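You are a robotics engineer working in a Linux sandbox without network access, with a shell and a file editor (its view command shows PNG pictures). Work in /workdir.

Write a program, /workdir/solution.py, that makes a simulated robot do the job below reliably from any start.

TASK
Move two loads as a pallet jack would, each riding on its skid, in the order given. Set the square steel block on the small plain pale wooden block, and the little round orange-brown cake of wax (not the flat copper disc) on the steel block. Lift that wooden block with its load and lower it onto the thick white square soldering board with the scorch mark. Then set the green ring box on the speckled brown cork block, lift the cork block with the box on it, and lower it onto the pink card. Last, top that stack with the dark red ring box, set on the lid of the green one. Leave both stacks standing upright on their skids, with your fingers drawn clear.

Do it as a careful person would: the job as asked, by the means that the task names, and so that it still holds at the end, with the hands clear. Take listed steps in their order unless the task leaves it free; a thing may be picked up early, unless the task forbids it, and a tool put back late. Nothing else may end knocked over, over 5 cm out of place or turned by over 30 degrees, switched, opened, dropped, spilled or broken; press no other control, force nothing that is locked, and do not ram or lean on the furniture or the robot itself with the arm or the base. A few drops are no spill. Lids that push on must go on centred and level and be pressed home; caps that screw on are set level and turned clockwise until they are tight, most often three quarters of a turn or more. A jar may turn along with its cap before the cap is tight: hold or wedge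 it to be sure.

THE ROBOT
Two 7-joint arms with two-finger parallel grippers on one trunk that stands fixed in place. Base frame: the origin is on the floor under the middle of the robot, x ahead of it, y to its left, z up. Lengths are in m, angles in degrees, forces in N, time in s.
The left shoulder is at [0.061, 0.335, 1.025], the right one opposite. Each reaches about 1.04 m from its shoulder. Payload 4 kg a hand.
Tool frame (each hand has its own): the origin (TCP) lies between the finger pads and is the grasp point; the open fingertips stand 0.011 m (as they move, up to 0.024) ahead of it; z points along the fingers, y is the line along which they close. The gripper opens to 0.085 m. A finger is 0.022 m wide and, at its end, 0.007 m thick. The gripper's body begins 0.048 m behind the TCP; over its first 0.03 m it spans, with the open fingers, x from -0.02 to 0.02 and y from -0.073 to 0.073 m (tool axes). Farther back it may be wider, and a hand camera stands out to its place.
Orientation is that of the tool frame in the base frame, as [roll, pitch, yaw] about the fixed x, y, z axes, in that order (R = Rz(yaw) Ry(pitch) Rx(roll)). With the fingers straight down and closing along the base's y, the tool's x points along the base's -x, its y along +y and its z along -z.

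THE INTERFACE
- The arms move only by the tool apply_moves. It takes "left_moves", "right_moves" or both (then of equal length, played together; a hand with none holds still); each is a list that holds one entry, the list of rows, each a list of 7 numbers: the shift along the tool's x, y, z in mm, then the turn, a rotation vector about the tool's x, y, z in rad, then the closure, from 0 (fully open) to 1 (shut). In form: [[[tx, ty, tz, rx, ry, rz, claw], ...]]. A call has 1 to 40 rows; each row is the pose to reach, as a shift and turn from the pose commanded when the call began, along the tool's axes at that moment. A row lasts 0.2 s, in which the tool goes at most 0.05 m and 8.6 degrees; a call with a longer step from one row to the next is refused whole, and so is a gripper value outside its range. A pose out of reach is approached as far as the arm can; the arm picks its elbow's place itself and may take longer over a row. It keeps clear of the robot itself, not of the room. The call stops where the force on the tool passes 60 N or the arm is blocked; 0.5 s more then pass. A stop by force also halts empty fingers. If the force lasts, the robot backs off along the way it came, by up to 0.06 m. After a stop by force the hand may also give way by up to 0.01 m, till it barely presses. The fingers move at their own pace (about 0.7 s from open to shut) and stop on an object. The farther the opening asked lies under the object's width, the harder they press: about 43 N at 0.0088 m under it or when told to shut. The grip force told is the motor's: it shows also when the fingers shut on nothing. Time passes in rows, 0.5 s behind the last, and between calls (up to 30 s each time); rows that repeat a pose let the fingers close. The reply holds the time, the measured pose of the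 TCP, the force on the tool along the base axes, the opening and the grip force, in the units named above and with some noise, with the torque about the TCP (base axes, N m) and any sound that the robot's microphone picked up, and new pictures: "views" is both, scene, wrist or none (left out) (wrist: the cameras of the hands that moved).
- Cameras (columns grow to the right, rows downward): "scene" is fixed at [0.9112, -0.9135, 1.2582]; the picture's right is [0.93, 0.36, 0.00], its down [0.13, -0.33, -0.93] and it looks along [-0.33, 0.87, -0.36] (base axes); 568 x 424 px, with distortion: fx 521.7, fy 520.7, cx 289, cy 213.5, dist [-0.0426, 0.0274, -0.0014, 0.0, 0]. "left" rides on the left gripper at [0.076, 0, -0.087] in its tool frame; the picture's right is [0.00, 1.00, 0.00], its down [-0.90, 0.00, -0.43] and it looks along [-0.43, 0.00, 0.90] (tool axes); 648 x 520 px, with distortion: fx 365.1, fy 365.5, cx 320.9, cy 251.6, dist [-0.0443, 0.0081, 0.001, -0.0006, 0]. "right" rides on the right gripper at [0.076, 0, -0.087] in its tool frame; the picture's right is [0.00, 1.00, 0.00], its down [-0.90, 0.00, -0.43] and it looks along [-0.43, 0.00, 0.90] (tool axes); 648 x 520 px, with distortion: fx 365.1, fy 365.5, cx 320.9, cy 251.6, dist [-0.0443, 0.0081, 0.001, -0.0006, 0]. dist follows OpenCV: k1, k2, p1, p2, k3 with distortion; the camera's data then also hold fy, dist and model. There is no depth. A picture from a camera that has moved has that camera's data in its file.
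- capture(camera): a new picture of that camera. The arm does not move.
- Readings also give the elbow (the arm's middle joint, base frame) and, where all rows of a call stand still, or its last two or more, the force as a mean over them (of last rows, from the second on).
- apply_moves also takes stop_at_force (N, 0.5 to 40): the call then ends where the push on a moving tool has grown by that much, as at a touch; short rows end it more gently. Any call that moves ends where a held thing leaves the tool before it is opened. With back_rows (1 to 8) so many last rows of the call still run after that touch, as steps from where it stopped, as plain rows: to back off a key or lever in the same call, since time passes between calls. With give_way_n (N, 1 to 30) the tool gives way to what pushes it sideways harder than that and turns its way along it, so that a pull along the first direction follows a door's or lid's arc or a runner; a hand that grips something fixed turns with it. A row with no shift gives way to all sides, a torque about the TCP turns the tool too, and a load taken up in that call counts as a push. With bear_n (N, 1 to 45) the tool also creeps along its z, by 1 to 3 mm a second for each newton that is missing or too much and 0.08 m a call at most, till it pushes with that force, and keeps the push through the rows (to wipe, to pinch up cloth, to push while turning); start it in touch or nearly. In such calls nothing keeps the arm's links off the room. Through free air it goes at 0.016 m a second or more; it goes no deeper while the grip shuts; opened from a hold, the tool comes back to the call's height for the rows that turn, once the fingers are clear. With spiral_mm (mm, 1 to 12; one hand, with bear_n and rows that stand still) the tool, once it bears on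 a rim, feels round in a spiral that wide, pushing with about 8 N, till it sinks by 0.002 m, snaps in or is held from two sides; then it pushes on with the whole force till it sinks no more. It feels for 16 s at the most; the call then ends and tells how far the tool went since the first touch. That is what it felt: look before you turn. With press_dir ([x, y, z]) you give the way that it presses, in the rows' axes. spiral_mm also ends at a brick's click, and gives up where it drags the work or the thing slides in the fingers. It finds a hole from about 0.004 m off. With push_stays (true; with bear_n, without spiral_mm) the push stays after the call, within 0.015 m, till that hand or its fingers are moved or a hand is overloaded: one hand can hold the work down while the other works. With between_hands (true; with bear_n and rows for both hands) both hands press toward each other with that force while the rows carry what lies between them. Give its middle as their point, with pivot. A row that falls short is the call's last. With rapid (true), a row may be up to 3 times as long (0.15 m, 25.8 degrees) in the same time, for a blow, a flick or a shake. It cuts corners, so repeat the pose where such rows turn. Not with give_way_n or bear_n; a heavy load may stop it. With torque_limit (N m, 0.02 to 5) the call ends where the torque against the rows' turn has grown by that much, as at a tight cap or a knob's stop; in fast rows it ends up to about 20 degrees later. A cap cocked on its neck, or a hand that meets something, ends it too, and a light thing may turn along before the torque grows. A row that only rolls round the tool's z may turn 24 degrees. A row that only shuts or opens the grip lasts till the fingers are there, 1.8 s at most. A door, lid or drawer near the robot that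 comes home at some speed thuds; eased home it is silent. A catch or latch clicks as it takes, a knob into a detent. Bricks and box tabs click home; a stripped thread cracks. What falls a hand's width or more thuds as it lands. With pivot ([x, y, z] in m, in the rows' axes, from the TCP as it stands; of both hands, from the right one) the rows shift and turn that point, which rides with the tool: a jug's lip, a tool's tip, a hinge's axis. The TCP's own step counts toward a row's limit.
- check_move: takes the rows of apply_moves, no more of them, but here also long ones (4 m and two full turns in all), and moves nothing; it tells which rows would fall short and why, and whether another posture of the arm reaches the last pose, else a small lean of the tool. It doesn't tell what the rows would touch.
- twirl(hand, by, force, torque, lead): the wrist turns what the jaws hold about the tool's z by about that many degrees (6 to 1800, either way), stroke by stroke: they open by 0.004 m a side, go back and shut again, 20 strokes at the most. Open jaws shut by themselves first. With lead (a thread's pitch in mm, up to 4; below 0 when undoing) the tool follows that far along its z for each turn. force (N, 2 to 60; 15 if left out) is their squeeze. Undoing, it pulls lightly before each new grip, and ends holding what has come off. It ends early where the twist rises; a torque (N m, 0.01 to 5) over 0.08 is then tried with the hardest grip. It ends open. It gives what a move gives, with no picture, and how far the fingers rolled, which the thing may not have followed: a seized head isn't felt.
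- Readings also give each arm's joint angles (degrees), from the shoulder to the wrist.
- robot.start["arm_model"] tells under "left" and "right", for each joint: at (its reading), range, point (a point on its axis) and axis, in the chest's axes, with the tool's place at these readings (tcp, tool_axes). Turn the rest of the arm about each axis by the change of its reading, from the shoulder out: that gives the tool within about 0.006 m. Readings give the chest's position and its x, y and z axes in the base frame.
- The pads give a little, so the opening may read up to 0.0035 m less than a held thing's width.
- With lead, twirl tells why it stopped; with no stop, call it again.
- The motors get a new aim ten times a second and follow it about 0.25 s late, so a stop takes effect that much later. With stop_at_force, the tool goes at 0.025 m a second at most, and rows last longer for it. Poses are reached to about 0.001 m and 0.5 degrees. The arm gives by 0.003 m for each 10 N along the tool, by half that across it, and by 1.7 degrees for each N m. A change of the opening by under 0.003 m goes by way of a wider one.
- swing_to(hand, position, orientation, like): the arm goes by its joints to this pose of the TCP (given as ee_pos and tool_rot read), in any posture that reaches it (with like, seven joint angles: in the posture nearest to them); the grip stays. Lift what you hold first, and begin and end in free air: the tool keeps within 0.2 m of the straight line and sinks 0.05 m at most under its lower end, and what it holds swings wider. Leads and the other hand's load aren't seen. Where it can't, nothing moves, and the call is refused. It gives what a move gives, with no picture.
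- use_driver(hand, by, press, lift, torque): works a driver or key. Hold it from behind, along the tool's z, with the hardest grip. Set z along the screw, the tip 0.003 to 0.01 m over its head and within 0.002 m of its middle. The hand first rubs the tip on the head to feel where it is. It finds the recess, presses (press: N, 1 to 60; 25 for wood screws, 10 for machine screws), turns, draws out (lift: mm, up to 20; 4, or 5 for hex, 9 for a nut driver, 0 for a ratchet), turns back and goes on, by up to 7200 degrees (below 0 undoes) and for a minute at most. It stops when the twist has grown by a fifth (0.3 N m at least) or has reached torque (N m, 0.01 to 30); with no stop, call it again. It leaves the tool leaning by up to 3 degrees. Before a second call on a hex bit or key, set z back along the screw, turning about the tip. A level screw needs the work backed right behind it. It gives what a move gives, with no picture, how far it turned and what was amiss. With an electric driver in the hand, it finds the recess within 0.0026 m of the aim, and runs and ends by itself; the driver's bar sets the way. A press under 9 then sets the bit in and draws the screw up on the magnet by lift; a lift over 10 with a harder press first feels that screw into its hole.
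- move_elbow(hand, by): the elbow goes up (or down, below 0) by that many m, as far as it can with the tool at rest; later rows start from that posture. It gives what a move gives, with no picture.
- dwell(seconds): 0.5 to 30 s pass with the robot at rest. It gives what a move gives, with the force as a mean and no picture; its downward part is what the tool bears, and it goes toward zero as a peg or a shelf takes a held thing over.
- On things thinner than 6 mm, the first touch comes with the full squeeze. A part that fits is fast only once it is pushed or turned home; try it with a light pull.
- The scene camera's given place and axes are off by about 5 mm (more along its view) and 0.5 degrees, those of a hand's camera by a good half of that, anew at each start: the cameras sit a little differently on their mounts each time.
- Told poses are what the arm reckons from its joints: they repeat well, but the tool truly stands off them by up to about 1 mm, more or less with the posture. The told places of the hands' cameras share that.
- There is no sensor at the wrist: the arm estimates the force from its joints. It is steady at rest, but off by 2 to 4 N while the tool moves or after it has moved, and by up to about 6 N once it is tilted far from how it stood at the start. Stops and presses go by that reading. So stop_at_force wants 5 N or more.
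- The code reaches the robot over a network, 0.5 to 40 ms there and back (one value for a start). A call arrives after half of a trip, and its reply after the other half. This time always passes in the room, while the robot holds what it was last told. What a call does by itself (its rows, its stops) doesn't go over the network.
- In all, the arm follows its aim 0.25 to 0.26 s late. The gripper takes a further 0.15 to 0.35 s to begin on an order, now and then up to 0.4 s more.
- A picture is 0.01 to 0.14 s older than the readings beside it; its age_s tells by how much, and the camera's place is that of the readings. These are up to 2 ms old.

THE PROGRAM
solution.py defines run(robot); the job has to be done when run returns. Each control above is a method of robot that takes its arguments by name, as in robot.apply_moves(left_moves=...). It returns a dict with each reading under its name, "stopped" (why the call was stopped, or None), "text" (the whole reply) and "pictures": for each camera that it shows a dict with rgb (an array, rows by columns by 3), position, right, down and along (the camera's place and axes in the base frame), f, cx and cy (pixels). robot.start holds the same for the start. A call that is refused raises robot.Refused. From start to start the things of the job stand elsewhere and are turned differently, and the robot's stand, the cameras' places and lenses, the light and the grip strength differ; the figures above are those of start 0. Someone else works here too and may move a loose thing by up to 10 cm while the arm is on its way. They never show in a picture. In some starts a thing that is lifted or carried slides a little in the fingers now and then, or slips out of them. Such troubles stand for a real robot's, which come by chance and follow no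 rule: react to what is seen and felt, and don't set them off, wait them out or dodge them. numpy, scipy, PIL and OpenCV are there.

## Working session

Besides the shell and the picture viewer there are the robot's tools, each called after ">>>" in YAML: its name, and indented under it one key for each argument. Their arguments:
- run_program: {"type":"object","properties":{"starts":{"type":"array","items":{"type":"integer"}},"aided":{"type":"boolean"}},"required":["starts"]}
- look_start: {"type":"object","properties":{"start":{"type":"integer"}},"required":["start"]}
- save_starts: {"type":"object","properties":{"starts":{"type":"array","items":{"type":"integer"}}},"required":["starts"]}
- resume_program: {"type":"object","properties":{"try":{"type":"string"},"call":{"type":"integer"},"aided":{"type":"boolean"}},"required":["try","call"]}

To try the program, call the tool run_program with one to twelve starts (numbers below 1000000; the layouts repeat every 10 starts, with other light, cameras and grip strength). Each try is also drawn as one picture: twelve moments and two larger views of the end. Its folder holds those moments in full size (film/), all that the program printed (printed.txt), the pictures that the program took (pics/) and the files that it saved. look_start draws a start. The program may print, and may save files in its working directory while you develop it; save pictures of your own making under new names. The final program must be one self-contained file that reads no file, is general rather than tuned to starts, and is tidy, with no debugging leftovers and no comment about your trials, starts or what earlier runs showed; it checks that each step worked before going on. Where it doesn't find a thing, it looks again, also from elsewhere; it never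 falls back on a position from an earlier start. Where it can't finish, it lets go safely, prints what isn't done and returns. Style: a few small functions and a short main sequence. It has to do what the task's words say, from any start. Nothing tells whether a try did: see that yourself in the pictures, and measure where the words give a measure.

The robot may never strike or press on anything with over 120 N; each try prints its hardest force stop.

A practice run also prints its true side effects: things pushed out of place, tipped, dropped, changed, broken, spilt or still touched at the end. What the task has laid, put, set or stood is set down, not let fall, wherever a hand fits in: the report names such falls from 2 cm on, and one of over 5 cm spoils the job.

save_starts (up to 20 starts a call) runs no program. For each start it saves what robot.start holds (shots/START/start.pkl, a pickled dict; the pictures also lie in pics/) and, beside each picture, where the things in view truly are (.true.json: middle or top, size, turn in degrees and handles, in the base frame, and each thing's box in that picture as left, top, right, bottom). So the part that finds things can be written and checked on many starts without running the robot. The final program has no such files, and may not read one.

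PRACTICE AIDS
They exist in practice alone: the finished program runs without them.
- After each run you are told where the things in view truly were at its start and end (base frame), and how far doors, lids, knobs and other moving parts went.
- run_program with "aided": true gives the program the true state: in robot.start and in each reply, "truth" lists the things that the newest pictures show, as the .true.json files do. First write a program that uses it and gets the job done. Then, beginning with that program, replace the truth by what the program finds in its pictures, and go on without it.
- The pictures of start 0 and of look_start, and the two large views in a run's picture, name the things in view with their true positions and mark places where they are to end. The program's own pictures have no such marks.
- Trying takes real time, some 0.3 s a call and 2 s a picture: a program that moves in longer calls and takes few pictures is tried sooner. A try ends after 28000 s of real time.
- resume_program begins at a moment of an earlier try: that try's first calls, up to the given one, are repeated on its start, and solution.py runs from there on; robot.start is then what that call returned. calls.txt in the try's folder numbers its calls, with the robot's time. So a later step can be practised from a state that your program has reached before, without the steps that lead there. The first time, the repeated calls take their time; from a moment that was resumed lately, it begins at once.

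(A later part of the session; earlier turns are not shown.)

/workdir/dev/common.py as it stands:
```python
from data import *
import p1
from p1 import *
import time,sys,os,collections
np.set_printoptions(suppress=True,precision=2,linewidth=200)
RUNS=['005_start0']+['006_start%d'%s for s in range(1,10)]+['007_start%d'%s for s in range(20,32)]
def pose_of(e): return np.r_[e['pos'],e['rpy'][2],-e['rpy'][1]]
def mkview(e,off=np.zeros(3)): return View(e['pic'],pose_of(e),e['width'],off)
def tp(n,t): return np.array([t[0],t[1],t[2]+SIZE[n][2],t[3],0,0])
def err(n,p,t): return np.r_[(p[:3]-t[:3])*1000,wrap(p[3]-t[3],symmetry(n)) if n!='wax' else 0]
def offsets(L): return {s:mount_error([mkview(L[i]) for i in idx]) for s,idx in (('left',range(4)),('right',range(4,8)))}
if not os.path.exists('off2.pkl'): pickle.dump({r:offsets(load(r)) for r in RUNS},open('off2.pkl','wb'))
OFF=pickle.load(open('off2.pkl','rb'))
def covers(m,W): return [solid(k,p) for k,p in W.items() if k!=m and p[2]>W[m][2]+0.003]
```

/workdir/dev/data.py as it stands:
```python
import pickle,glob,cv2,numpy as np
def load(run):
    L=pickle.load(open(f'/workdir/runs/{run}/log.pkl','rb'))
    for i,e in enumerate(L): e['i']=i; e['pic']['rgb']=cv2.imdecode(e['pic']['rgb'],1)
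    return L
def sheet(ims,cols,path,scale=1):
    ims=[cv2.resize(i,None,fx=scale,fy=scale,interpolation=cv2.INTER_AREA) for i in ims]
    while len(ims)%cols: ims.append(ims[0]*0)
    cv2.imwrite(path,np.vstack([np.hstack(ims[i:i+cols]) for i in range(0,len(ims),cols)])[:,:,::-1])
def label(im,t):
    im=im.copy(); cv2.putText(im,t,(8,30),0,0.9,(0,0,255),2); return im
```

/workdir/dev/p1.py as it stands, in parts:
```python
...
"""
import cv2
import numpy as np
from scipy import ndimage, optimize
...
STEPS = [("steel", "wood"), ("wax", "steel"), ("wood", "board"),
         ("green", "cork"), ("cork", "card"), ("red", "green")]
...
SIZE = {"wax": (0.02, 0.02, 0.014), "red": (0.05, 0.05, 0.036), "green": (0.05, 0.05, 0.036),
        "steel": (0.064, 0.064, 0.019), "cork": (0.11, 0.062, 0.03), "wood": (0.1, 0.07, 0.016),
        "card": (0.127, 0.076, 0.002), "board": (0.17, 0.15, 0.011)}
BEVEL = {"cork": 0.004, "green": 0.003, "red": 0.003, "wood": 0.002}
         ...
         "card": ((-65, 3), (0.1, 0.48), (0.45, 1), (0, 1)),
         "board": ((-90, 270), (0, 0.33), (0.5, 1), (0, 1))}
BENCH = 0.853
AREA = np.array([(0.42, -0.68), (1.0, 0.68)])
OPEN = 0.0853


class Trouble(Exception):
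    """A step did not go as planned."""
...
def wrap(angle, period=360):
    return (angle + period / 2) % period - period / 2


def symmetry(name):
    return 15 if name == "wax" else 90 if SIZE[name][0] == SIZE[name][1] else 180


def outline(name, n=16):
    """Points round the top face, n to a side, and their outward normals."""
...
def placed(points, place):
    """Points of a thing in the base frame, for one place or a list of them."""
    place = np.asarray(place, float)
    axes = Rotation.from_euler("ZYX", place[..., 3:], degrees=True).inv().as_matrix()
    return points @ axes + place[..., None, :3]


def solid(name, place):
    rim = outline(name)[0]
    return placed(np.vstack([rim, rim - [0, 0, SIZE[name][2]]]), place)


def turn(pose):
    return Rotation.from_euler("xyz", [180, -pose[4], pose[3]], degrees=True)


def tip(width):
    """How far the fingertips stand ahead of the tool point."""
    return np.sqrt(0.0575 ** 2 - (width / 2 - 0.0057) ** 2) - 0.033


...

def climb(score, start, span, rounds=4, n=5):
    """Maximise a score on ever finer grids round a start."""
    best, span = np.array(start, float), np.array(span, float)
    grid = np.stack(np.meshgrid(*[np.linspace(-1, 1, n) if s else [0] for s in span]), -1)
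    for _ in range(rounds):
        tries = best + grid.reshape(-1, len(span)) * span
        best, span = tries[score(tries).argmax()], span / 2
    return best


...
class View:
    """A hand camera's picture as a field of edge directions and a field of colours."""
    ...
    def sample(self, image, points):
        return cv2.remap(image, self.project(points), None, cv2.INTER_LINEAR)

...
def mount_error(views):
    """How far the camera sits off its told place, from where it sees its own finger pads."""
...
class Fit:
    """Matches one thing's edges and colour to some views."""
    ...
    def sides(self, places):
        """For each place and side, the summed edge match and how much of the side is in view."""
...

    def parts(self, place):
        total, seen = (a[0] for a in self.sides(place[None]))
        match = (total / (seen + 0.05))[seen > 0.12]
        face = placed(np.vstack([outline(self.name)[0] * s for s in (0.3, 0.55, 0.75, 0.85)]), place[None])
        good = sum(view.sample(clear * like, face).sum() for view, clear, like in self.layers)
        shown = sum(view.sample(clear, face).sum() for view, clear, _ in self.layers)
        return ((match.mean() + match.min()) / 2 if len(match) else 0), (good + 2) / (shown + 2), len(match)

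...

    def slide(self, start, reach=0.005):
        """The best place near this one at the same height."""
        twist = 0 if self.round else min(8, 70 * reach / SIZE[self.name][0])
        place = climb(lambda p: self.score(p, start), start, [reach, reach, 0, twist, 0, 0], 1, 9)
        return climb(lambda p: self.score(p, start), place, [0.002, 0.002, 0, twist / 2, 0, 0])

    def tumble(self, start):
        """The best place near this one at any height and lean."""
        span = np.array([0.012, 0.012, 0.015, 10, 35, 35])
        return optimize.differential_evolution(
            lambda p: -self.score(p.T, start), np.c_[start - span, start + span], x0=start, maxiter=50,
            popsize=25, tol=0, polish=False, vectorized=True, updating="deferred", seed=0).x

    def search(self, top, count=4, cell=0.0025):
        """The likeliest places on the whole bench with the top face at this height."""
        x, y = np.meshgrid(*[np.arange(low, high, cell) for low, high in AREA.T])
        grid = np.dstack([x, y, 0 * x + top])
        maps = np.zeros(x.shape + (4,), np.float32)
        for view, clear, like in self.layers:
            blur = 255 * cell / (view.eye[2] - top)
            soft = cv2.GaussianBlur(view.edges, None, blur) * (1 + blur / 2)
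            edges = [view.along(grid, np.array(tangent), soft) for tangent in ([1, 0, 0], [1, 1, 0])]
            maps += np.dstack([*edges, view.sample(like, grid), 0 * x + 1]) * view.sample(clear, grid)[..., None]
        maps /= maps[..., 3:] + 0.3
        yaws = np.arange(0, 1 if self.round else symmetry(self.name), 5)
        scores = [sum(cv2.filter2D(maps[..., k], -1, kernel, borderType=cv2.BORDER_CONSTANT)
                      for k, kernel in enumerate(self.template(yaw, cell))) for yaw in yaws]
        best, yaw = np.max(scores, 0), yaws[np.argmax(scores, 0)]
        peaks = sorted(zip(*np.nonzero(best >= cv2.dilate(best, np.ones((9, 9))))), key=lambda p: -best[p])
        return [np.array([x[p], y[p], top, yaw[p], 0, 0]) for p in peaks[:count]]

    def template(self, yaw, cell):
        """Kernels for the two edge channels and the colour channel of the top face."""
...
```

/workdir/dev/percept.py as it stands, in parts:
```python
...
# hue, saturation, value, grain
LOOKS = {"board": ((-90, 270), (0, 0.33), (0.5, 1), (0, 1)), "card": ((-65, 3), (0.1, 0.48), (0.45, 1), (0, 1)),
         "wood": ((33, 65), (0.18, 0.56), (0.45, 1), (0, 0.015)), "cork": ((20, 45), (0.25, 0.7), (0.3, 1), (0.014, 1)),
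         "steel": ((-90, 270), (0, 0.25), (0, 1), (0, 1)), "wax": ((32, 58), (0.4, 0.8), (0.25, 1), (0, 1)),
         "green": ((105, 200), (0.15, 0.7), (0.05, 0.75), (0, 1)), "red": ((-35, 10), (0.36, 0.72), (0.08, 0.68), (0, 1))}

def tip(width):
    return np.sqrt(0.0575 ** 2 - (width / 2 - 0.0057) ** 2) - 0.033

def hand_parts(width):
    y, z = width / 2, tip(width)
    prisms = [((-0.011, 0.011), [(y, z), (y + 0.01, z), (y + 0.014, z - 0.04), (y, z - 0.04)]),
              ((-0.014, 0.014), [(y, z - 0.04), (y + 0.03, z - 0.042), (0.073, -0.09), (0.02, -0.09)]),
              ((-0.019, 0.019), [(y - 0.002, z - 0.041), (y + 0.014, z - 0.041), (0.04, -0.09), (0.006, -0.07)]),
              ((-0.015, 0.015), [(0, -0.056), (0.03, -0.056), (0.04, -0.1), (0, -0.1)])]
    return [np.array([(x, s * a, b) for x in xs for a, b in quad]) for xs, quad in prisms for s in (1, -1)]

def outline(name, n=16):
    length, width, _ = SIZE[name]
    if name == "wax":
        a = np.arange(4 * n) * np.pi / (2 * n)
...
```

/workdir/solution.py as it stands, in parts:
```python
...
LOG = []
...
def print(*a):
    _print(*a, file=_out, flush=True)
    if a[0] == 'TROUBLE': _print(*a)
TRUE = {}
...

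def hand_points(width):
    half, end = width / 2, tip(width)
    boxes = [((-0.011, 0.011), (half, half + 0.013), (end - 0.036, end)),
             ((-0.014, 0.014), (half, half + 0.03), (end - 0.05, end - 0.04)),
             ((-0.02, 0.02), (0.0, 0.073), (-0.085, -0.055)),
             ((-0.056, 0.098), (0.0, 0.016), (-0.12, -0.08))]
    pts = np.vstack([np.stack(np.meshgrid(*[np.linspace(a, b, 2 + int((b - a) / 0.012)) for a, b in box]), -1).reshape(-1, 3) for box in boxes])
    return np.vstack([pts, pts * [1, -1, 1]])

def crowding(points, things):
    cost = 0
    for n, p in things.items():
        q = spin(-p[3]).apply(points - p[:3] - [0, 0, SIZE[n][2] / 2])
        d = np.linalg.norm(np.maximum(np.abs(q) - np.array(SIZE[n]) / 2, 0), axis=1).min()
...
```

```bash
cd /workdir/dev && python - <<'E'
s=open('p1.py').read()
s=s.replace('''"card": (0.127, 0.076, 0.002), "board": (0.17, 0.15, 0.011)}''','''"card": (0.127, 0.076, 0.002), "board": (0.17, 0.15, 0.011), "slate": (0.33, 0.205, 0.004)}''')
s=s.replace('''         "board": ((-90, 270), (0, 0.33), (0.5, 1), (0, 1))}
BENCH = 0.853
AREA = np.array([(0.42, -0.68), (1.0, 0.68)])
OPEN = 0.0853
''','''         "board": ((-90, 270), (0, 0.33), (0.5, 1), (0, 1)),
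         "slate": ((-90, 270), (0, 0.3), (0.08, 0.6), (0, 1)),
         "bench": ((28, 65), (0.25, 0.9), (0.3, 1), (0, 1)),
         "glare": ((-90, 270), (0, 0.25), (0.94, 1), (0, 1))}
# Contrast of the fainter things' edges, and grades of a match.
CONTRAST = {"wax": 0.55, "cork": 0.65}
LIKELY, GOOD, SURE = 0.2, 0.3, 0.4
# Height of the fingertips over the thing's underside, and how far the jaws squeeze.
GRIP = {"steel": (0.003, 0.012), "wood": (0.003, 0.012), "cork": (0.015, 0.012),
        "wax": (0.003, 0.002), "green": (0.008, 0.006), "red": (0.008, 0.006)}
BOXES = ("green", "red")

BENCH = 0.853
CELL = 0.0025
GRID = np.dstack(np.meshgrid(np.arange(0.42, 1.02, CELL), np.arange(-0.68, 0.68, CELL), [BENCH]))
OPEN = 0.0853
UP = np.array([0, 0, 1, 0, 0])
ATTEMPTS = 12
''')
s=s.replace('''def turn(pose):''','''def within(points, name, place, slack=0):
    """Whether all these points lie over or under the thing."""
    local = placed(points - place[:3], [0, 0, 0, -place[3], 0, 0])
    return (np.abs(local[..., :2]) < np.array(SIZE[name][:2]) / 2 + slack).all()


def cells(points):
    """Column and row of the bench map under each point."""
    index = np.round((points - GRID[0, 0])[:, :2] / CELL).astype(np.int32)
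    return np.clip(index, 0, np.array(GRID.shape[1::-1], np.int32) - 1)


def widen(heights, reach):
    return cv2.dilate(heights, cv2.getStructuringElement(cv2.MORPH_ELLIPSE, (2 * round(reach / CELL) + 1,) * 2))


def headroom(points, heights):
    """How far the lowest of these points stays above a height map."""
    column, row = cells(points).T
    return (points[:, 2] - heights[row, column]).min()


def turn(pose):''')
s=s.replace('''def climb(score''','''def hand_points(width):
    """Points that fill the fingers, the gripper's body and its camera, in the tool frame."""
    y, z = width / 2, tip(width)
    boxes = [((-0.011, 0.011), (y, y + 0.012), (z - 0.036, z)),
             ((-0.014, 0.014), (y, y + 0.03), (z - 0.05, z - 0.035)),
             ((-0.02, 0.02), (0, 0.073), (-0.085, -0.05)),
             ((-0.06, 0.1), (0, 0.016), (-0.12, -0.075))]
    grids = [np.meshgrid(*[np.linspace(a, b, 2 + int((b - a) / 0.012)) for a, b in box]) for box in boxes]
    points = np.vstack([np.stack(grid, -1).reshape(-1, 3) for grid in grids])
    return np.vstack([points, points * [1, -1, 1]])


def climb(score''')
a=s.index('    def parts(self, place):'); b=s.index('    def slide(self')
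s=s[:a]+'''    def hidden(self, place):
        return self.sides(place[None])[1].max() <= 0.12

    def quality(self, place):
        """Grade of the match: every side in view must show its edge, and the top its colour."""
        total, seen = (a[0] for a in self.sides(place[None]))
        match = (total / (seen + 0.05))[seen > 0.12]
        if not len(match):
            return 0
        face = placed(np.vstack([outline(self.name)[0] * s for s in (0.3, 0.55, 0.75, 0.85)]), place[None])
        right = sum(view.sample(clear * like, face).sum() for view, clear, like in self.layers)
        shown = sum(view.sample(clear, face).sum() for view, clear, _ in self.layers)
        colour = min(1, (right + 2) / (shown + 2) / 0.7)
        return colour * (match.mean() + match.min()) / 2 / CONTRAST.get(self.name, 1)

'''+s[b:]
a=s.index('    def search(self')
s=s[:a]+'''    def template(self, yaw):
        """Kernels for the two edge channels and for the wrong-colour channel of the top face."""
        rim, normal = (placed(v, [0, 0, 0, yaw, 0, 0])[:, :2] for v in outline(self.name, 24))
        half = int(np.abs(rim).max() / CELL) + 2
        kernels = np.zeros((3, 2 * half + 1, 2 * half + 1), np.float32)
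        column, row = np.round(rim / CELL + half).astype(int).T
        angle = 2 * np.arctan2(normal[:, 1], normal[:, 0])
        np.add.at(kernels, (slice(2), row, column), -np.array([np.cos(angle), np.sin(angle)]) / len(rim))
        cv2.fillConvexPoly(kernels[2], np.round(0.85 * rim / CELL + half).astype(np.int32), 1)
        kernels[2] *= -0.6 / kernels[2].sum()
        return kernels

    def search(self, rise):
        """The likeliest places on the whole bench, with the underside this far above it."""
        grid = GRID + [0, 0, rise + SIZE[self.name][2]]
        maps = np.zeros((*grid.shape[:2], 4), np.float32)
        for view, clear, like in self.layers:
            blur = 255 * CELL / (view.eye[2] - grid[0, 0, 2])
            soft = cv2.GaussianBlur(view.edges, None, blur) * (1 + blur / 2)
            edges = [view.along(grid, np.array(tangent), soft) for tangent in ([1, 0, 0], [1, 1, 0])]
            layers = [*edges, 1 - view.sample(like, grid), np.ones(grid.shape[:2])]
            maps += np.dstack(layers) * view.sample(clear, grid)[..., None]
        maps /= maps[..., 3:] + 0.3
        yaws = np.arange(0, 1 if self.round else symmetry(self.name), 5)
        scores = [sum(cv2.filter2D(maps[..., k], -1, kernel, borderType=cv2.BORDER_CONSTANT)
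                      for k, kernel in enumerate(self.template(yaw))) for yaw in yaws]
        best, yaw = np.max(scores, 0), yaws[np.argmax(scores, 0)]
        peaks = sorted(zip(*np.nonzero(best >= cv2.dilate(best, np.ones((9, 9))))), key=lambda p: -best[p])
        return [self.slide(np.r_[grid[p], yaw[p], 0, 0]) for p in peaks[:3]]

    def find(self, last=None):
        """Look where the thing last was, then on the bench top, then higher up; None if it is nowhere."""
        if last is not None and self.quality(place := self.slide(last)) > GOOD:
            return place
        tries = self.search(0)
        if max(map(self.quality, tries)) < SURE:
            tries += [place for rise in np.arange(0.007, 0.075, 0.007) for place in self.search(rise)]
        place = self.tumble(max(tries, key=self.quality))
        return place if self.quality(place) > SURE else None


def clutter(views, solids):
    """Guessed heights of whatever else is on the bench: the wider a patch, the taller."""
    bare = shown = 0
    for view in views:
        clear = view.clear(solids) * (1 - view.like("glare"))
        bare, shown = bare + view.sample(clear * view.like("bench"), GRID), shown + view.sample(clear, GRID)
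    odd = bare + 0.2 < 0.55 * shown
    odd[:, np.cumsum(odd.mean(0) < 0.12) < 3] = False  # the floor in front of the bench
    patches = ndimage.label(ndimage.binary_opening(odd, iterations=2))[0]
    across = np.sqrt(np.bincount(patches.ravel())) * CELL
    return widen(BENCH + (patches > 0) * np.clip(1.3 * across, 0.027, 0.055)[patches], 0.005)


class Bench:
    """Where the things are, as last seen or carried."""

    def __init__(self):
        self.places, self.clutter = {}, None

    def solids(self, above=0):
        return [solid(name, place) for name, place in self.places.items() if place[2] > above]

    def riders(self, name, place):
        return [other for other, at in self.places.items()
                if other != name and at[2] > place[2] + 0.005 and within(at[:3], name, place)]

    def stack(self, name):
        return [name, *self.riders(name, self.places[name])]

    def support(self, name):
        """Height of the surface under the thing's middle."""
        place = self.places[name]
        return max([BENCH] + [at[2] for other, at in self.places.items() if other != name
                              and at[2] < place[2] - SIZE[name][2] + 0.008 and within(place[:3], other, at)])

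    def rests_on(self, name, base):
        if name not in self.places or base not in self.places:
            return False
        place, under = self.places[name], self.places[base]
        return (abs(place[2] - SIZE[name][2] - under[2]) < 0.006
                and within(solid(name, place), base, under, min(0.006, SIZE[name][1] / 8)))

    def heights(self, without):
        heights = self.clutter.copy()
        for name in self.places.keys() - without:
            corners = solid(name, self.places[name])
            top = cv2.fillConvexPoly(0 * heights, cv2.convexHull(cells(corners)), corners[:, 2].max())
            heights = np.maximum(heights, top)
        return heights

    def locate(self, views):
        """Find all things from the top down, then settle them on their supports from the bottom up."""
        last, self.places, fits = self.places, {}, {}
        for name in SIZE:
            fits[name] = Fit(name, views, self.solids())
            place = fits[name].find(last.get(name))
            if place is not None:
                self.places[name] = place
            elif name in last and self.riders(name, last[name]):
                self.places[name] = last[name]
        for name, place in reversed(self.places.items()):
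            fit = fits[name]
            flat = fit.slide(np.r_[place[:2], self.support(name) + SIZE[name][2], place[3], 0, 0], 0.003)
            if abs(flat[2] - place[2]) < 0.006 or fit.quality(flat) > 0.75 * fit.quality(place):
                self.places[name] = flat
        self.clutter = clutter(views, self.solids())

    def fit(self, name, view):
        return Fit(name, [view], self.solids(self.places[name][2] + 0.003))

    def grade(self, name, view, update=False):
        """How well the thing shows where it is believed to be; a good match may correct the belief."""
        fit = self.fit(name, view)
        place = fit.slide(self.places[name])
        quality = fit.quality(place)
        if update and quality > GOOD:
            self.places[name] = place
        return quality

    def follow(self, names, before, after):
        """Move these things along with a hand that went from one pose to another."""
        twist = after[3] - before[3]
        for name in names:
            place = self.places[name]
            middle = placed(place[:3] - before[:3], [*after[:3], twist, 0, 0])[0]
            self.places[name] = np.r_[middle, place[3] + twist, place[4:]]


# Moving

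class Arm:
    def __init__(self, robot, side):
        self.robot, self.side, self.sign = robot, side, 1 if side == "left" else -1
        self.claw, self.mount = 0.0, np.zeros(3)
        roll = robot.start[side + "_joint angles"][6]
        self.read(robot.start, -90 * self.sign * np.sign(roll))

    def read(self, reply, heading):
        """Take in a reply; the heading given tells which way round the wrist is wound."""
        angles = reply[self.side + "_tool_rot"]
        self.reply, self.axes = reply, Rotation.from_euler("xyz", angles, degrees=True)
        self.pose = np.r_[reply[self.side + "_ee_pos"], heading + wrap(angles[2] - heading), -angles[1]]
        self.width = reply[self.side + "_gripper_width"]
        self.holding = reply[self.side + "_grasp_force"] > 2

    def rows(self, poses):
        back = self.axes.inv()
        return {self.side + "_moves": [[[*1000 * back.apply(pose[:3] - self.pose[:3]),
                                         *(back * turn(pose)).as_rotvec(), self.claw] for pose in poses]]}

    def move(self, *poses, step=0.045, **options):
        """Go through these poses, easing in and out, at most a step a row; returns why it stopped, if it did."""
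        way = np.vstack([self.pose, *poses])
        legs = np.diff(way, axis=0)
        rows = np.maximum(np.linalg.norm(legs[:, :3], axis=1) / step, np.linalg.norm(legs[:, 3:], axis=1) / 7)
        marks = np.r_[0, np.cumsum(rows)]
        calls = int(marks[-1] / 24) + 1
        n = int(marks[-1] / calls * np.pi / 2) + 2
        ease = 0.5 - 0.5 * np.cos(np.pi * np.r_[1:n + 1, n] / n)
        for call in range(calls):
            path = np.column_stack([np.interp(marks[-1] * (call + ease) / calls, marks, axis) for axis in way.T])
            reply = self.robot.apply_moves(**self.rows(path), **options)
            self.read(reply, (self.pose[3] + path[-1, 3]) / 2)
            if reply["stopped"]:
                return reply["stopped"]
        return None

    def go(self, *poses, **options):
        """Like move, but anything short of arriving is trouble."""
        stopped = self.move(*poses, **options)
        if stopped or np.linalg.norm(self.pose[:3] - poses[-1][:3]) > 0.006:
            raise Trouble(f"the {self.side} hand did not arrive: {stopped or 'out of reach'}")

    def reaches(self, *poses):
        way = [self.pose, *poses]
        path = np.vstack([np.linspace(a, b, 4)[1:] for a, b in zip(way, way[1:])])
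        return "short" not in self.robot.check_move(**self.rows(path))["text"]

    def aim_jaws(self, width):
        """Set the opening that the fingers take up during the next move."""
        self.claw = float(np.clip(1 - width / OPEN, 0, 1))

    def grip(self, width):
        self.aim_jaws(width)
        self.read(self.robot.apply_moves(**{self.side + "_moves": [[[0] * 6 + [self.claw]]]}), self.pose[3])

    def view(self):
        return View(self.robot.capture(camera=self.side)["pictures"][self.side], self.pose, self.width, self.mount)

    def touch_down(self, height):
        """Sink gently until something is felt, which should be at about this height."""
        for z in np.maximum(height - np.array([0.004, 0.012, 0.04, 0.12]), BENCH + 0.01):
            if self.move(np.r_[self.pose[:2], z, self.pose[3:]], step=0.002, stop_at_force=7):
                return

    def withdraw(self):
        """Set down anything still held, rise clear and wait at the side."""
        if self.holding:
            self.touch_down(self.pose[2])
            self.grip(self.width + 0.016)
        for _ in range(2):
            if self.pose[2] < BENCH + 0.15:
                self.move(np.r_[self.pose[:2], BENCH + 0.17, self.pose[3:]], step=0.025)
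        self.aim_jaws(OPEN)
        rest = np.array([0.49, 0.42 * self.sign, 1.14, 0, 25])
        if np.linalg.norm(self.pose[:3] - rest[:3]) > 0.05:
            self.move(rest)

    def strain(self, pose):
        """A cost for stretching or winding the arm to this pose."""
        wrist = pose[:3] - turn(pose).apply([0, 0, 0.31]) - [0.061, 0.335 * self.sign, 0.965]
        reach, twist = np.linalg.norm(wrist), abs(pose[3] - np.degrees(np.arctan2(wrist[1], wrist[0])))
        if reach > 0.725 or twist > 150:
            return np.inf
        return 200 * max(reach - 0.62, 0) ** 2 + 100 * max(0.38 - reach, 0) ** 2 + (twist / 120) ** 2


def pose_over(spot, width, heading, tilt):
    """The pose that has the pads over a spot and their lowest corner at its height."""
    end, lean = tip(width), np.radians(tilt)
    offset = [(0.011 - end) * np.sin(lean), 0, end * np.cos(lean) + 0.011 * np.sin(lean)]
    return np.r_[placed(offset, [*spot, heading, 0, 0])[0], heading, tilt]


def grip_pose(name, place, level, heading, tilt):
    """The pose that holds the thing at this place, standing on this level, nearest to a heading."""
    if name != "wax":
        heading += wrap(place[3] - heading, symmetry(name))
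    return pose_over([*place[:2], level + GRIP[name][0]], SIZE[name][1], heading, tilt)


class Transfer:
    """One step of the job: a thing, with what rides on it, goes onto its base."""

    def __init__(self, bench, name, base):
        for thing in (name, base):
            if thing not in bench.places:
                raise Trouble(f"the {thing} is not to be seen")
        self.bench, self.name, self.base = bench, name, base
        self.stack = bench.stack(name)
        self.heights = bench.heights(self.stack)
        self.level = max(bench.support(name), bench.places[name][2] - SIZE[name][2] - 0.014)
        self.tall = max(bench.places[thing][2] for thing in self.stack) - self.level
        self.arm = self.gap = self.pick = self.drop = None

    def options(self, arm, gap, tilt, place, level, margins):
        """Costs and poses of the ways to have the fingers round the thing at a place."""
        points = hand_points(gap)
        for heading in wrap(place[3] + np.arange(0, 360, symmetry(self.name))):
            pose = grip_pose(self.name, place, level, heading, tilt)
            if (cost := arm.strain(pose)) < np.inf:
                hand = turn(pose).apply(points) + pose[:3]
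                crowding = sum(headroom(hand, heights) < 0.001 for heights in margins)
                askew = np.ptp(placed(outline(self.name)[0], place)[:, 2]) > 0.006 and abs(
                    placed(placed([0, 1, 0], [0, 0, 0, heading - place[3], 0, 0]), [0, 0, 0, *place[3:]])[0, 2])
                yield cost + crowding ** 2 / 6 + 10 * askew, pose

    def plan(self, arms, failed):
        """Choose hand, opening, tilt and headings: in easy reach, clear of other things, unlike failed tries."""
        name, places = self.name, self.bench.places
        margins = [widen(self.heights, k * CELL) for k in range(7)]
        plans = []
        for arm, spare, tilt in itertools.product(arms, (0.024, 0.013), range(0, 56, 5)):
            gap = min(OPEN, SIZE[name][1] + spare)
            picks = self.options(arm, gap, tilt, places[name], self.level, margins)
            drops = self.options(arm, gap, tilt, places[self.base], places[self.base][2], margins)
            for (first, pick), (second, drop) in itertools.product(picks, drops):
                cost = first + second + 1.5 * (spare < 0.02) + (tilt / 35) ** 2 + ((drop[3] - pick[3]) / 150) ** 2
                cost += sum(np.abs((pick - old) / [0.02, 0.02, 0.02, 30, 12]).max() < 1 for old in failed)
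                plans.append((cost, arm, gap, pick, drop))
        for _, arm, gap, pick, drop in sorted(plans, key=lambda plan: plan[0])[:40:2]:
            if arm.reaches(pick + 0.13 * UP, pick, pick + 0.05 * UP, drop + 0.05 * UP, drop, drop + 0.13 * UP):
                self.arm, self.gap, self.pick, self.drop = arm, gap, pick, drop
                return
        raise Trouble(f"no hand can take the {name} to the {self.base}")

    def confirm(self, names, least, update=False):
        view = self.arm.view()
        grades = [self.bench.grade(name, view, update) for name in names]
        if (min if update else max)(grades) < least:
            raise Trouble(f"the {self.name} is not as it should be")

    def take(self):
        """Come down round the thing, seeing at each stage that it is still there, and grip it."""
        arm, name = self.arm, self.name
        arm.go(self.pick + 0.13 * UP)
        self.confirm(self.stack[1:] or [name], GOOD, update=True)
        self.pick = grip_pose(name, self.bench.places[name], self.level, *self.pick[3:])
        arm.aim_jaws(self.gap)
        arm.go(self.pick + (self.tall + 0.01) * UP)
        self.confirm(self.stack, LIKELY)
        arm.go(self.pick, step=0.008, stop_at_force=10)
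        self.confirm(self.stack, LIKELY)
        arm.grip(SIZE[name][1] - GRIP[name][1])
        self.check_hold()

    def check_hold(self):
        if not self.arm.holding or abs(self.arm.width - SIZE[self.name][1]) > 0.004:
            raise Trouble(f"the {self.name} is not in the fingers")

    def carry(self, start, end):
        """Carry the load level from over one pose to over another, just clear of what lies between."""
        underside = solid(self.name, self.bench.places[self.name])
        underside[:, 2] = start[2] - self.pick[2] + self.level
        underside = np.vstack([underside, (underside + underside.mean(0)) / 2])
        body = np.vstack([hand_points(self.arm.width), turn(start).inv().apply(underside - start[:3])])
        ground = np.maximum(widen(self.heights, 0.015), BENCH + 0.012)
        path = np.linspace(start, end, 30)
        need = np.array([pose[2] + 0.02 - headroom(turn(pose).apply(body) + pose[:3], ground) for pose in path])
        along = np.linalg.norm((path - start) * [1, 1, 0, 0.001, 0], axis=1)
        path[:, 2] = (need - 0.7 * np.abs(along - along[:, None])).max(1)
        for poses, step in ((path[:1], 0.01), (path, 0.025)):
            self.arm.go(*poses, step=step)
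            self.check_hold()
        self.bench.follow(self.stack, start, self.arm.pose)

    def deliver(self):
        """Bring the load onto its base and let go; if the base has gone, bring it back."""
        arm, bench = self.arm, self.bench
        self.carry(self.pick, self.drop)
        over, view = arm.pose, arm.view()
        hidden = bench.fit(self.base, view).hidden(bench.places[self.base])
        there = hidden or bench.grade(self.base, view) > LIKELY
        if not there or arm.move(self.drop + 0.018 * UP, step=0.008, stop_at_force=10):
            self.check_hold()
            self.carry(over, self.pick)
            raise Trouble(f"the way onto the {self.base} is not as it should be")
        arm.touch_down(self.drop[2])
        bench.follow(self.stack, over, self.drop)
        bench.places[self.name][[2, 4, 5]] = bench.places[self.base][2] + SIZE[self.name][2], 0, 0
        arm.grip(self.gap)
        arm.go(self.drop + (self.tall + 0.01) * UP, step=0.02)

    def check(self):
        """See from above that the load stands on its base; shut a lid that has come ajar."""
        arm, bench, name = self.arm, self.bench, self.name
        arm.aim_jaws(OPEN)
        arm.go(self.drop + 0.13 * UP)
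        if name in BOXES and bench.grade(name, arm.view()) < SURE:
            self.shut_lid()
        self.confirm(self.stack[1:] or [name], GOOD, update=True)
        if not all(bench.rests_on(*step) for step in STEPS if step[0] in self.stack):
            raise Trouble(f"the {name} does not sit well on the {self.base}")

    def shut_lid(self):
        arm, high = self.arm, self.arm.pose
        lid = pose_over(self.bench.places[self.name][:3], 0, *high[3:])
        arm.grip(0)
        arm.go(lid + 0.04 * UP)
        arm.move(lid - 0.002 * UP, step=0.003, stop_at_force=7)
        arm.go(high)
        arm.grip(OPEN)


def survey(arms, bench, shift):
    """Picture the whole bench from above with both hands and locate everything."""
    views = []
    for arm in arms:
        own = []
        for x, y in ((0.49, 0.14), (0.66, 0.14), (0.66, 0.42), (0.49, 0.42)):
            arm.move(np.array([x + shift, (y + shift) * arm.sign, 1.14, 0, 25]))
            own.append(arm.view())
        error = mount_error(own)
        arm.mount = arm.mount + error
        for view in own:
            view.eye += turn(view.pose).apply(error)
        views += own
    bench.locate(views)


def withdraw(arms):
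    for arm in arms:
        arm.withdraw()


def undone(bench):
    return [step for step in STEPS if not bench.rests_on(*step)]


def run(robot):
    arms, bench, failed = [Arm(robot, "left"), Arm(robot, "right")], Bench(), []
    for attempt in range(ATTEMPTS):
        withdraw(arms)
        survey(arms, bench, (0, 0.025, -0.025)[attempt % 3])
        if not undone(bench):
            print("Both stacks stand in place.")
            return
        try:
            for name, base in undone(bench):
                step = Transfer(bench, name, base)
                step.plan(arms, failed)
                failed.append(step.pick)
                step.take()
                failed.pop()
                step.deliver()
                step.check()
                withdraw(arms)
        except (Trouble, robot.Refused) as trouble:
            print(f"Looking again: {trouble}.")
    withdraw(arms)
    print("Not done:", ", ".join(f"{name} onto {base}" for name, base in undone(bench)))
'''
s=s.replace('import cv2\n','import itertools\n\nimport cv2\n')
open('main.py','w').write(s)
E
cat > hooks.py <<'E'


# ---- development hooks (not part of the final program) ----
import pickle, sys, time
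DROPS = {}
_out = open('debug.txt', 'w'); LOG = []; TRUE = {}; CLOCK = [0]
np.set_printoptions(suppress=True, precision=3, linewidth=220)
def dbg(*a): print('%6.1f' % CLOCK[0], *a, file=_out, flush=True)
def note_truth(r):
    T = r.get('truth') or []
    names = {'steel bench block': 'steel', 'wooden block': 'wood', 'beeswax cake': 'wax', 'sanding block': 'cork', 'index card': 'card', 'soldering board': 'board', 'slate tile': 'slate'}
    for t in T:
        n = names.get(t['name'])
        if t['name'] == 'ring box':
            lids = [(np.linalg.norm(np.subtract(l['centre'], t['centre'])) + (l['centre'][2] < t['centre'][2] - 0.01) * 0.01, l['name'].split()[0]) for l in T if 'ring box lid' in l['name']]
            if lids and min(lids)[0] < 0.04: n = min(lids)[1]
        if n and 'centre' in t:
            TRUE[n] = np.array([*t['centre'][:2], t['centre'][2] - t['size'][2] / 2 + SIZE[n][2], t['yaw'] + 90 * (n in ('board', 'slate')), t['tilt']])
def versus(n, p):
    if n not in TRUE: return ''
    t = TRUE[n]
    return 'err %s %.0f' % (np.round(1000 * (p[:3] - t[:3]), 1), wrap(p[3] - t[3], symmetry(n)) * (n != 'wax')) + (' TILT %d' % t[4] if t[4] > 3 else '')
def hook(cls, name):
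    def deco(f):
        old = getattr(cls, name); setattr(cls, name, lambda self, *a, **k: f(old, self, *a, **k))
    return deco
@hook(Arm, 'move')
def _(old, self, *poses, **k):
    r = old(self, *poses, **k); CLOCK[0] = self.reply['clock']; s = self.side
    dbg('   move', s[0], self.pose.round(3), 'off', np.round(1000 * (self.pose - poses[-1])[:3], 1), 'F', self.reply[s + '_contact_force'], 'w', self.width, self.reply[s + '_grasp_force'], 'zmax %.3f' % max(p[2] for p in poses) if len(poses) > 1 else '', (r or '')[:75], [l for l in self.reply['text'].split('\n') if 'heard' in l] or '')
    return r
@hook(Arm, 'grip')
def _(old, self, w):
    old(self, w); dbg('   grip %.4f' % w, self.width, self.reply[self.side + '_grasp_force'], self.reply[self.side + '_contact_force'])
@hook(Arm, 'reaches')
def _(old, self, *p):
    r = old(self, *p)
    if not r: dbg('   unreachable', self.side, p[1], p[4])
    return r
@hook(Arm, 'view')
def _(old, self):
    r = self.robot.capture(camera=self.side); note_truth(r)
    pic = dict(r['pictures'][self.side]); v = View(pic, self.pose, self.width, self.mount)
    pic['rgb'] = cv2.imencode('.png', pic['rgb'])[1]
    f = sys._getframe(2); tag = f.f_code.co_name + ' ' + f.f_back.f_code.co_name
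    LOG.append(dict(tag=tag, side=self.side, pic=pic, all=dict(TRUE), raw=r.get('truth'), pose=self.pose, width=self.width, mount=self.mount, places={k: p.copy() for k, p in BENCHES[-1].places.items()}))
    return v
BENCHES = []
@hook(Bench, '__init__')
def _(old, self): old(self); BENCHES.append(self)
@hook(Bench, 'grade')
def _(old, self, n, view, update=False):
    q = old(self, n, view, update); dbg('  grade', len(LOG) - 1, n, '%.2f' % q, 'upd' * update, versus(n, self.places[n])); return q
@hook(Bench, 'locate')
def _(old, self, views):
    t = time.process_time(); old(self, views); dbg('LOCATE', len(LOG) - 8, '%.0f s' % (time.process_time() - t), 'missing', [n for n in SIZE if n not in self.places], 'undone', [s[0] for s in undone(self)])
    for n, p in self.places.items(): dbg('   found', n, p.round(3), 'q %.2f' % Fit(n, views, self.solids(p[2] + 0.003)).quality(p), versus(n, p))
    cv2.imwrite('map%d.png' % len(LOG), np.clip((self.heights([]) - BENCH) * 3000, 0, 255).T[::-1, ::-1])
@hook(Transfer, 'plan')
def _(old, self, *a):
    old(self, *a); dbg('PLAN', self.stack, self.base, self.arm.side, '%.3f' % self.gap, self.pick, self.drop)
@hook(Transfer, 'shut_lid')
def _(old, self): dbg('LID'); print('lid', self.name); old(self)
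@hook(Trouble, '__init__')
def _(old, self, m): old(self, m); dbg('TROUBLE', m)
_run = run
def run(robot):
    try:
        note_truth(robot.start); _run(robot)
    finally:
        pickle.dump(LOG, open('log.pkl', 'wb'))
E
cat > build.sh <<'E'
#!/bin/sh
cd /workdir/dev && cat main.py "$@" > ../solution.py
E
chmod +x build.sh; sed -i 's/import p1/import main/; s/from p1 import/from main import/' common.py
cat > t4.py <<'E'
from common import *
ims=[]
for run in RUNS[int(sys.argv[1])::4]:
    L=load(run); off=OFF[run]; t=time.time()
    vs=[mkview(e,off[e['side']]) for e in L[:8]]
    b=Bench(); b.locate(vs)
    print(run,round(time.time()-t),[n for n in SIZE if n not in b.places],np.array([np.abs(err(n,p,tp(n,L[7]['all'][n]))) for n,p in b.places.items() if n!='slate']).max(0),b.places.get('slate'),[n for n,p in b.places.items() if p[4:].any()])
    ims.append(np.dstack([np.clip((b.heights([]) - BENCH) * 4000, 0, 255).T[::-1, ::-1].astype(np.uint8)]*3))
sheet(ims,2,'g%s.png'%sys.argv[1],1.5)
E
export OMP_NUM_THREADS=1; python t4.py 0 & python t4.py 1; wait
```

```text
005_start0 14 [] [0.95 1.27 0.5  0.67] [ 0.79 -0.08  0.86 84.51  0.    0.  ] []
006_start4 14 [] [3.4  3.53 0.5  1.06] [ 0.79 -0.13  0.86 84.12  0.    0.  ] []
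006_start8 13 [] [1.84 1.56 0.5  0.52] [ 0.79 -0.08  0.86 84.48  0.    0.  ] []
007_start22 13 [] [ 53.6  322.37   0.5   87.55] [ 0.74 -0.03  0.86 84.39  0.    0.  ] []
007_start26 13 [] [211.46 836.26   2.     0.69] [ 0.74 -0.03  0.86 84.67  0.    0.  ] []
007_start30 13 [] [1.39 1.5  0.5  0.61] [ 0.79 -0.08  0.86 84.59  0.    0.  ] []
006_start1 14 [] [139.69 172.06   0.5   80.97] [ 0.74 -0.08  0.86 84.43  0.    0.  ] []
006_start5 14 [] [1.9  2.24 0.5  0.44] [ 0.79 -0.08  0.86 84.64  0.    0.  ] []
006_start9 22 [] [3.64 1.33 2.   0.72] [ 0.84 -0.13  0.86 84.62  0.    0.  ] []
007_start23 14 [] [410.81 265.47   6.68  76.86] [ 0.79 -0.08  0.86 84.55  0.    0.  ] ['cork']
007_start27 14 [] [0.85 1.84 2.   0.45] [ 0.74 -0.08  0.86 84.47  0.    0.  ] []
007_start31 14 [] [139.48 172.1    0.5   80.92] [ 0.74 -0.08  0.86 84.59  0.    0.  ] []
```

```bash
cd /workdir/dev && cat > t5.py <<'E'
from common import *
for run in ['007_start22','007_start26','006_start1','007_start23','006_start9']:
    L=load(run); off=OFF[run]
    vs=[mkview(e,off[e['side']]) for e in L[:8]]
    W={k:tp(k,v) for k,v in L[7]['all'].items()}; sol=[]
    for n in list(SIZE)[:-1]:
        f=Fit(n,vs,sol); c=f.search(0); sol.append(solid(n,W[n]))
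        q=[f.quality(p) for p in c]
        if max(q)<0.45 or np.abs(err(n,c[np.argmax(q)],W[n])[:2]).max()>5: print(run,n,'true q %.2f'%f.quality(f.slide(W[n])),W[n][:2],[(p[:2].round(3),round(a,2)) for p,a in zip(c,q)])
E
python t5.py
```

```text
007_start26 wood true q 0.51 [0.65 0.23] [(array([0.65, 0.23]), np.float64(0.52)), (array([0.67, 0.24]), np.float64(0.11)), (array([ 0.44, -0.61]), np.float64(0.72))]
006_start1 wood true q 0.53 [0.67 0.29] [(array([0.67, 0.28]), np.float64(0.52)), (array([0.53, 0.11]), np.float64(0.59)), (array([0.85, 0.4 ]), np.float64(0.16))]
007_start23 cork true q 0.50 [0.58 0.02] [(array([0.58, 0.02]), np.float64(0.5)), (array([0.97, 0.22]), np.float64(0.0)), (array([0.99, 0.29]), np.float64(0.58))]
006_start9 cork true q 0.45 [ 0.63 -0.05] [(array([ 0.63, -0.05]), np.float64(0.37)), (array([ 0.6 , -0.03]), np.float64(0.09)), (array([0.78, 0.26]), np.float64(0.01))]
```

```bash
cd /workdir/dev && python - <<'E'
s=open('main.py').read()
s=s.replace('''    def quality(self, place):
        """Grade of the match: every side in view must show its edge, and the top its colour."""''','''    def quality(self, place, sides=3):
        """Grade of the match: enough sides must be in view, each with its edge, and the top have its colour."""''')
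s=s.replace("        if not len(match):\n","        if len(match) < sides:\n")
s=s.replace("        quality = fit.quality(place)\n","        quality = fit.quality(place, sides=1)\n")
open('main.py','w').write(s)
E
export OMP_NUM_THREADS=1; (python t4.py 0; python t4.py 2) & (python t4.py 1; python t4.py 3); wait
```

```text
005_start0 15 [] [0.95 1.27 0.5  0.67] [ 0.79 -0.08  0.86 84.51  0.    0.  ] []
006_start4 16 [] [3.4  3.53 0.5  1.06] [ 0.79 -0.13  0.86 84.12  0.    0.  ] []
006_start8 15 [] [1.84 1.56 0.5  0.52] [ 0.79 -0.08  0.86 84.48  0.    0.  ] []
007_start22 15 [] [1.33 1.68 0.5  0.39] [ 0.74 -0.03  0.86 84.39  0.    0.  ] []
007_start26 15 [] [0.57 2.24 2.   0.69] [ 0.74 -0.03  0.86 84.66  0.    0.  ] []
007_start30 16 [] [1.39 1.5  0.5  0.61] [ 0.79 -0.08  0.86 84.59  0.    0.  ] []
006_start1 15 [] [1.25 1.42 0.5  0.72] [ 0.74 -0.08  0.86 84.43  0.    0.  ] []
006_start5 15 [] [1.9  2.24 0.5  0.44] [ 0.79 -0.08  0.86 84.64  0.    0.  ] []
006_start9 25 [] [3.64 1.33 2.   0.72] [ 0.84 -0.13  0.86 84.62  0.    0.  ] []
007_start23 16 [] [1.17 1.39 0.5  0.74] [ 0.79 -0.08  0.86 84.55  0.    0.  ] []
007_start27 16 [] [0.85 1.84 2.   0.45] [ 0.74 -0.08  0.86 84.47  0.    0.  ] []
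007_start31 15 [] [2.24 1.37 0.5  0.62] [ 0.74 -0.08  0.86 84.59  0.    0.  ] []
006_start2 25 [] [2.16 1.08 0.5  0.64] [ 0.74 -0.03  0.86 84.74  0.    0.  ] []
006_start6 15 [] [2.16 1.12 2.   0.59] [ 0.74 -0.03  0.86 84.8   0.    0.  ] []
007_start20 14 [] [1.74 1.46 0.5  0.89] [ 0.79 -0.08  0.86 84.35  0.    0.  ] []
007_start24 14 [] [2.25 1.84 0.5  0.76] [ 0.79 -0.13  0.86 84.52  0.    0.  ] []
007_start28 15 [] [1.55 1.47 0.5  0.45] [ 0.79 -0.08  0.86 84.56  0.    0.  ] []
006_start3 26 [] [2.67 3.78 0.5  0.9 ] [ 0.79 -0.08  0.86 84.68  0.    0.  ] []
006_start7 15 [] [1.16 1.19 2.   0.77] [ 0.74 -0.08  0.86 84.37  0.    0.  ] []
007_start21 14 [] [1.53 1.73 0.5  0.82] [ 0.74 -0.08  0.86 84.6   0.    0.  ] []
007_start25 14 [] [1.72 1.12 0.5  0.72] [ 0.79 -0.08  0.86 84.34  0.    0.  ] []
007_start29 14 [] [0.93 1.08 2.   0.54] [ 0.84 -0.13  0.86 84.47  0.    0.  ] []
```

View /workdir/dev/g0.png

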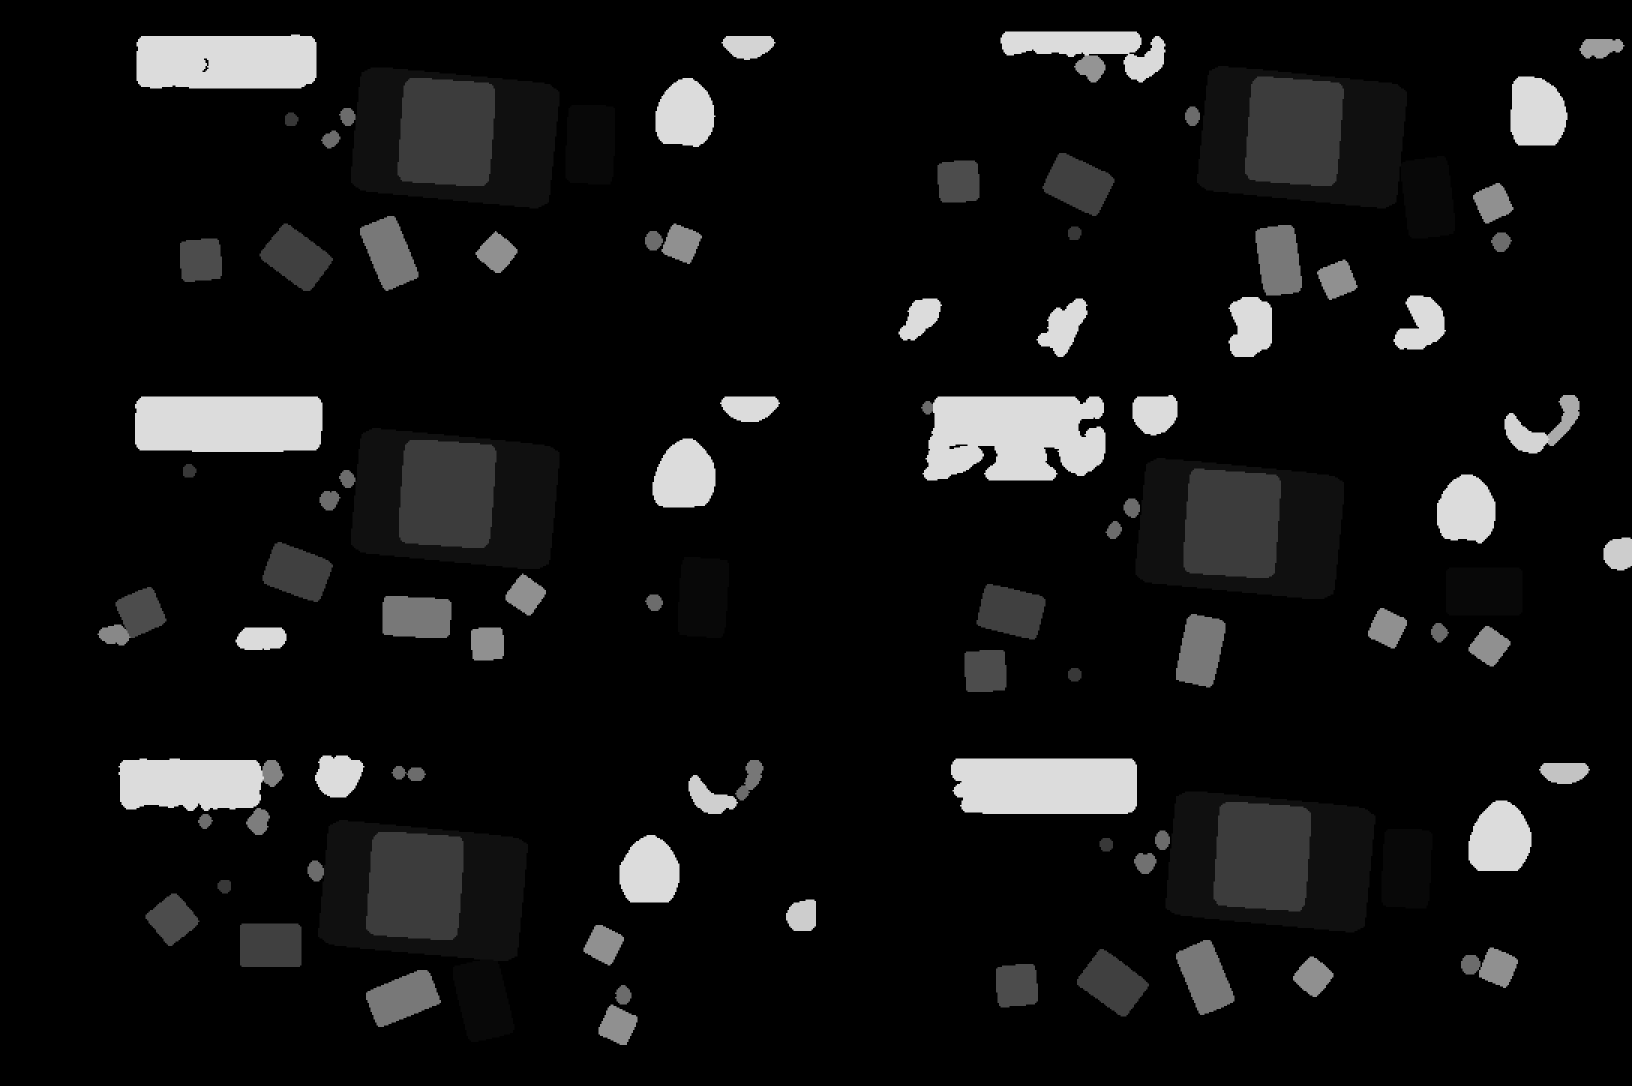

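```bash
cd /workdir/dev && python - <<'E'
s=open('main.py').read()
s=s.replace('''    odd = bare + 0.2 < 0.55 * shown
    odd[:, np.cumsum(odd.mean(0) < 0.12) < 3] = False  # the floor in front of the bench
''','''    front = min((corners[:, 0].mean() for corners in solids), default=0)  # nearer than this may be floor
    odd = (bare + 0.2 < 0.55 * shown) & (GRID[..., 0] > front)
''')
s=s.replace('''        heights = self.clutter.copy()
''','''        heights = GRID[..., 2]
''')
s=s.replace('''"glare": ((-90, 270), (0, 0.25), (0.94, 1), (0, 1))''','''"glare": ((-90, 270), (0, 0.25), (0.9, 1), (0, 1))''')
s=s.replace('''                crowding = sum(headroom(hand, heights) < 0.001 for heights in margins)
''','''                sure, guessed = (sum(headroom(hand, heights) < 0.001 for heights in maps) for maps in margins)
''').replace("cost + crowding ** 2 / 6 + 10 * askew","cost + sure ** 2 / 6 + guessed ** 2 / 12 + 10 * askew")
s=s.replace("margins = [widen(self.heights, k * CELL) for k in range(7)]","margins = [[widen(heights, k * CELL) for k in range(7)] for heights in (self.heights, self.bench.clutter)]")
s=s.replace("ground = np.maximum(widen(self.heights, 0.015), BENCH + 0.012)","ground = widen(np.maximum(self.heights, self.bench.clutter), 0.015).clip(BENCH + 0.012)")
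open('main.py','w').write(s)
h=open('hooks.py').read()
h=h.replace("(self.heights([]) - BENCH)","(np.maximum(self.heights([]), self.clutter) - BENCH)")
open('hooks.py','w').write(h)
E
./build.sh hooks.py; python -c "import sys; sys.path.insert(0,'/workdir'); import solution"; rm -f debug.txt; python -m pyflakes main.py 2>&1 | head
```

```text
python3.13: No module named pyflakes
```

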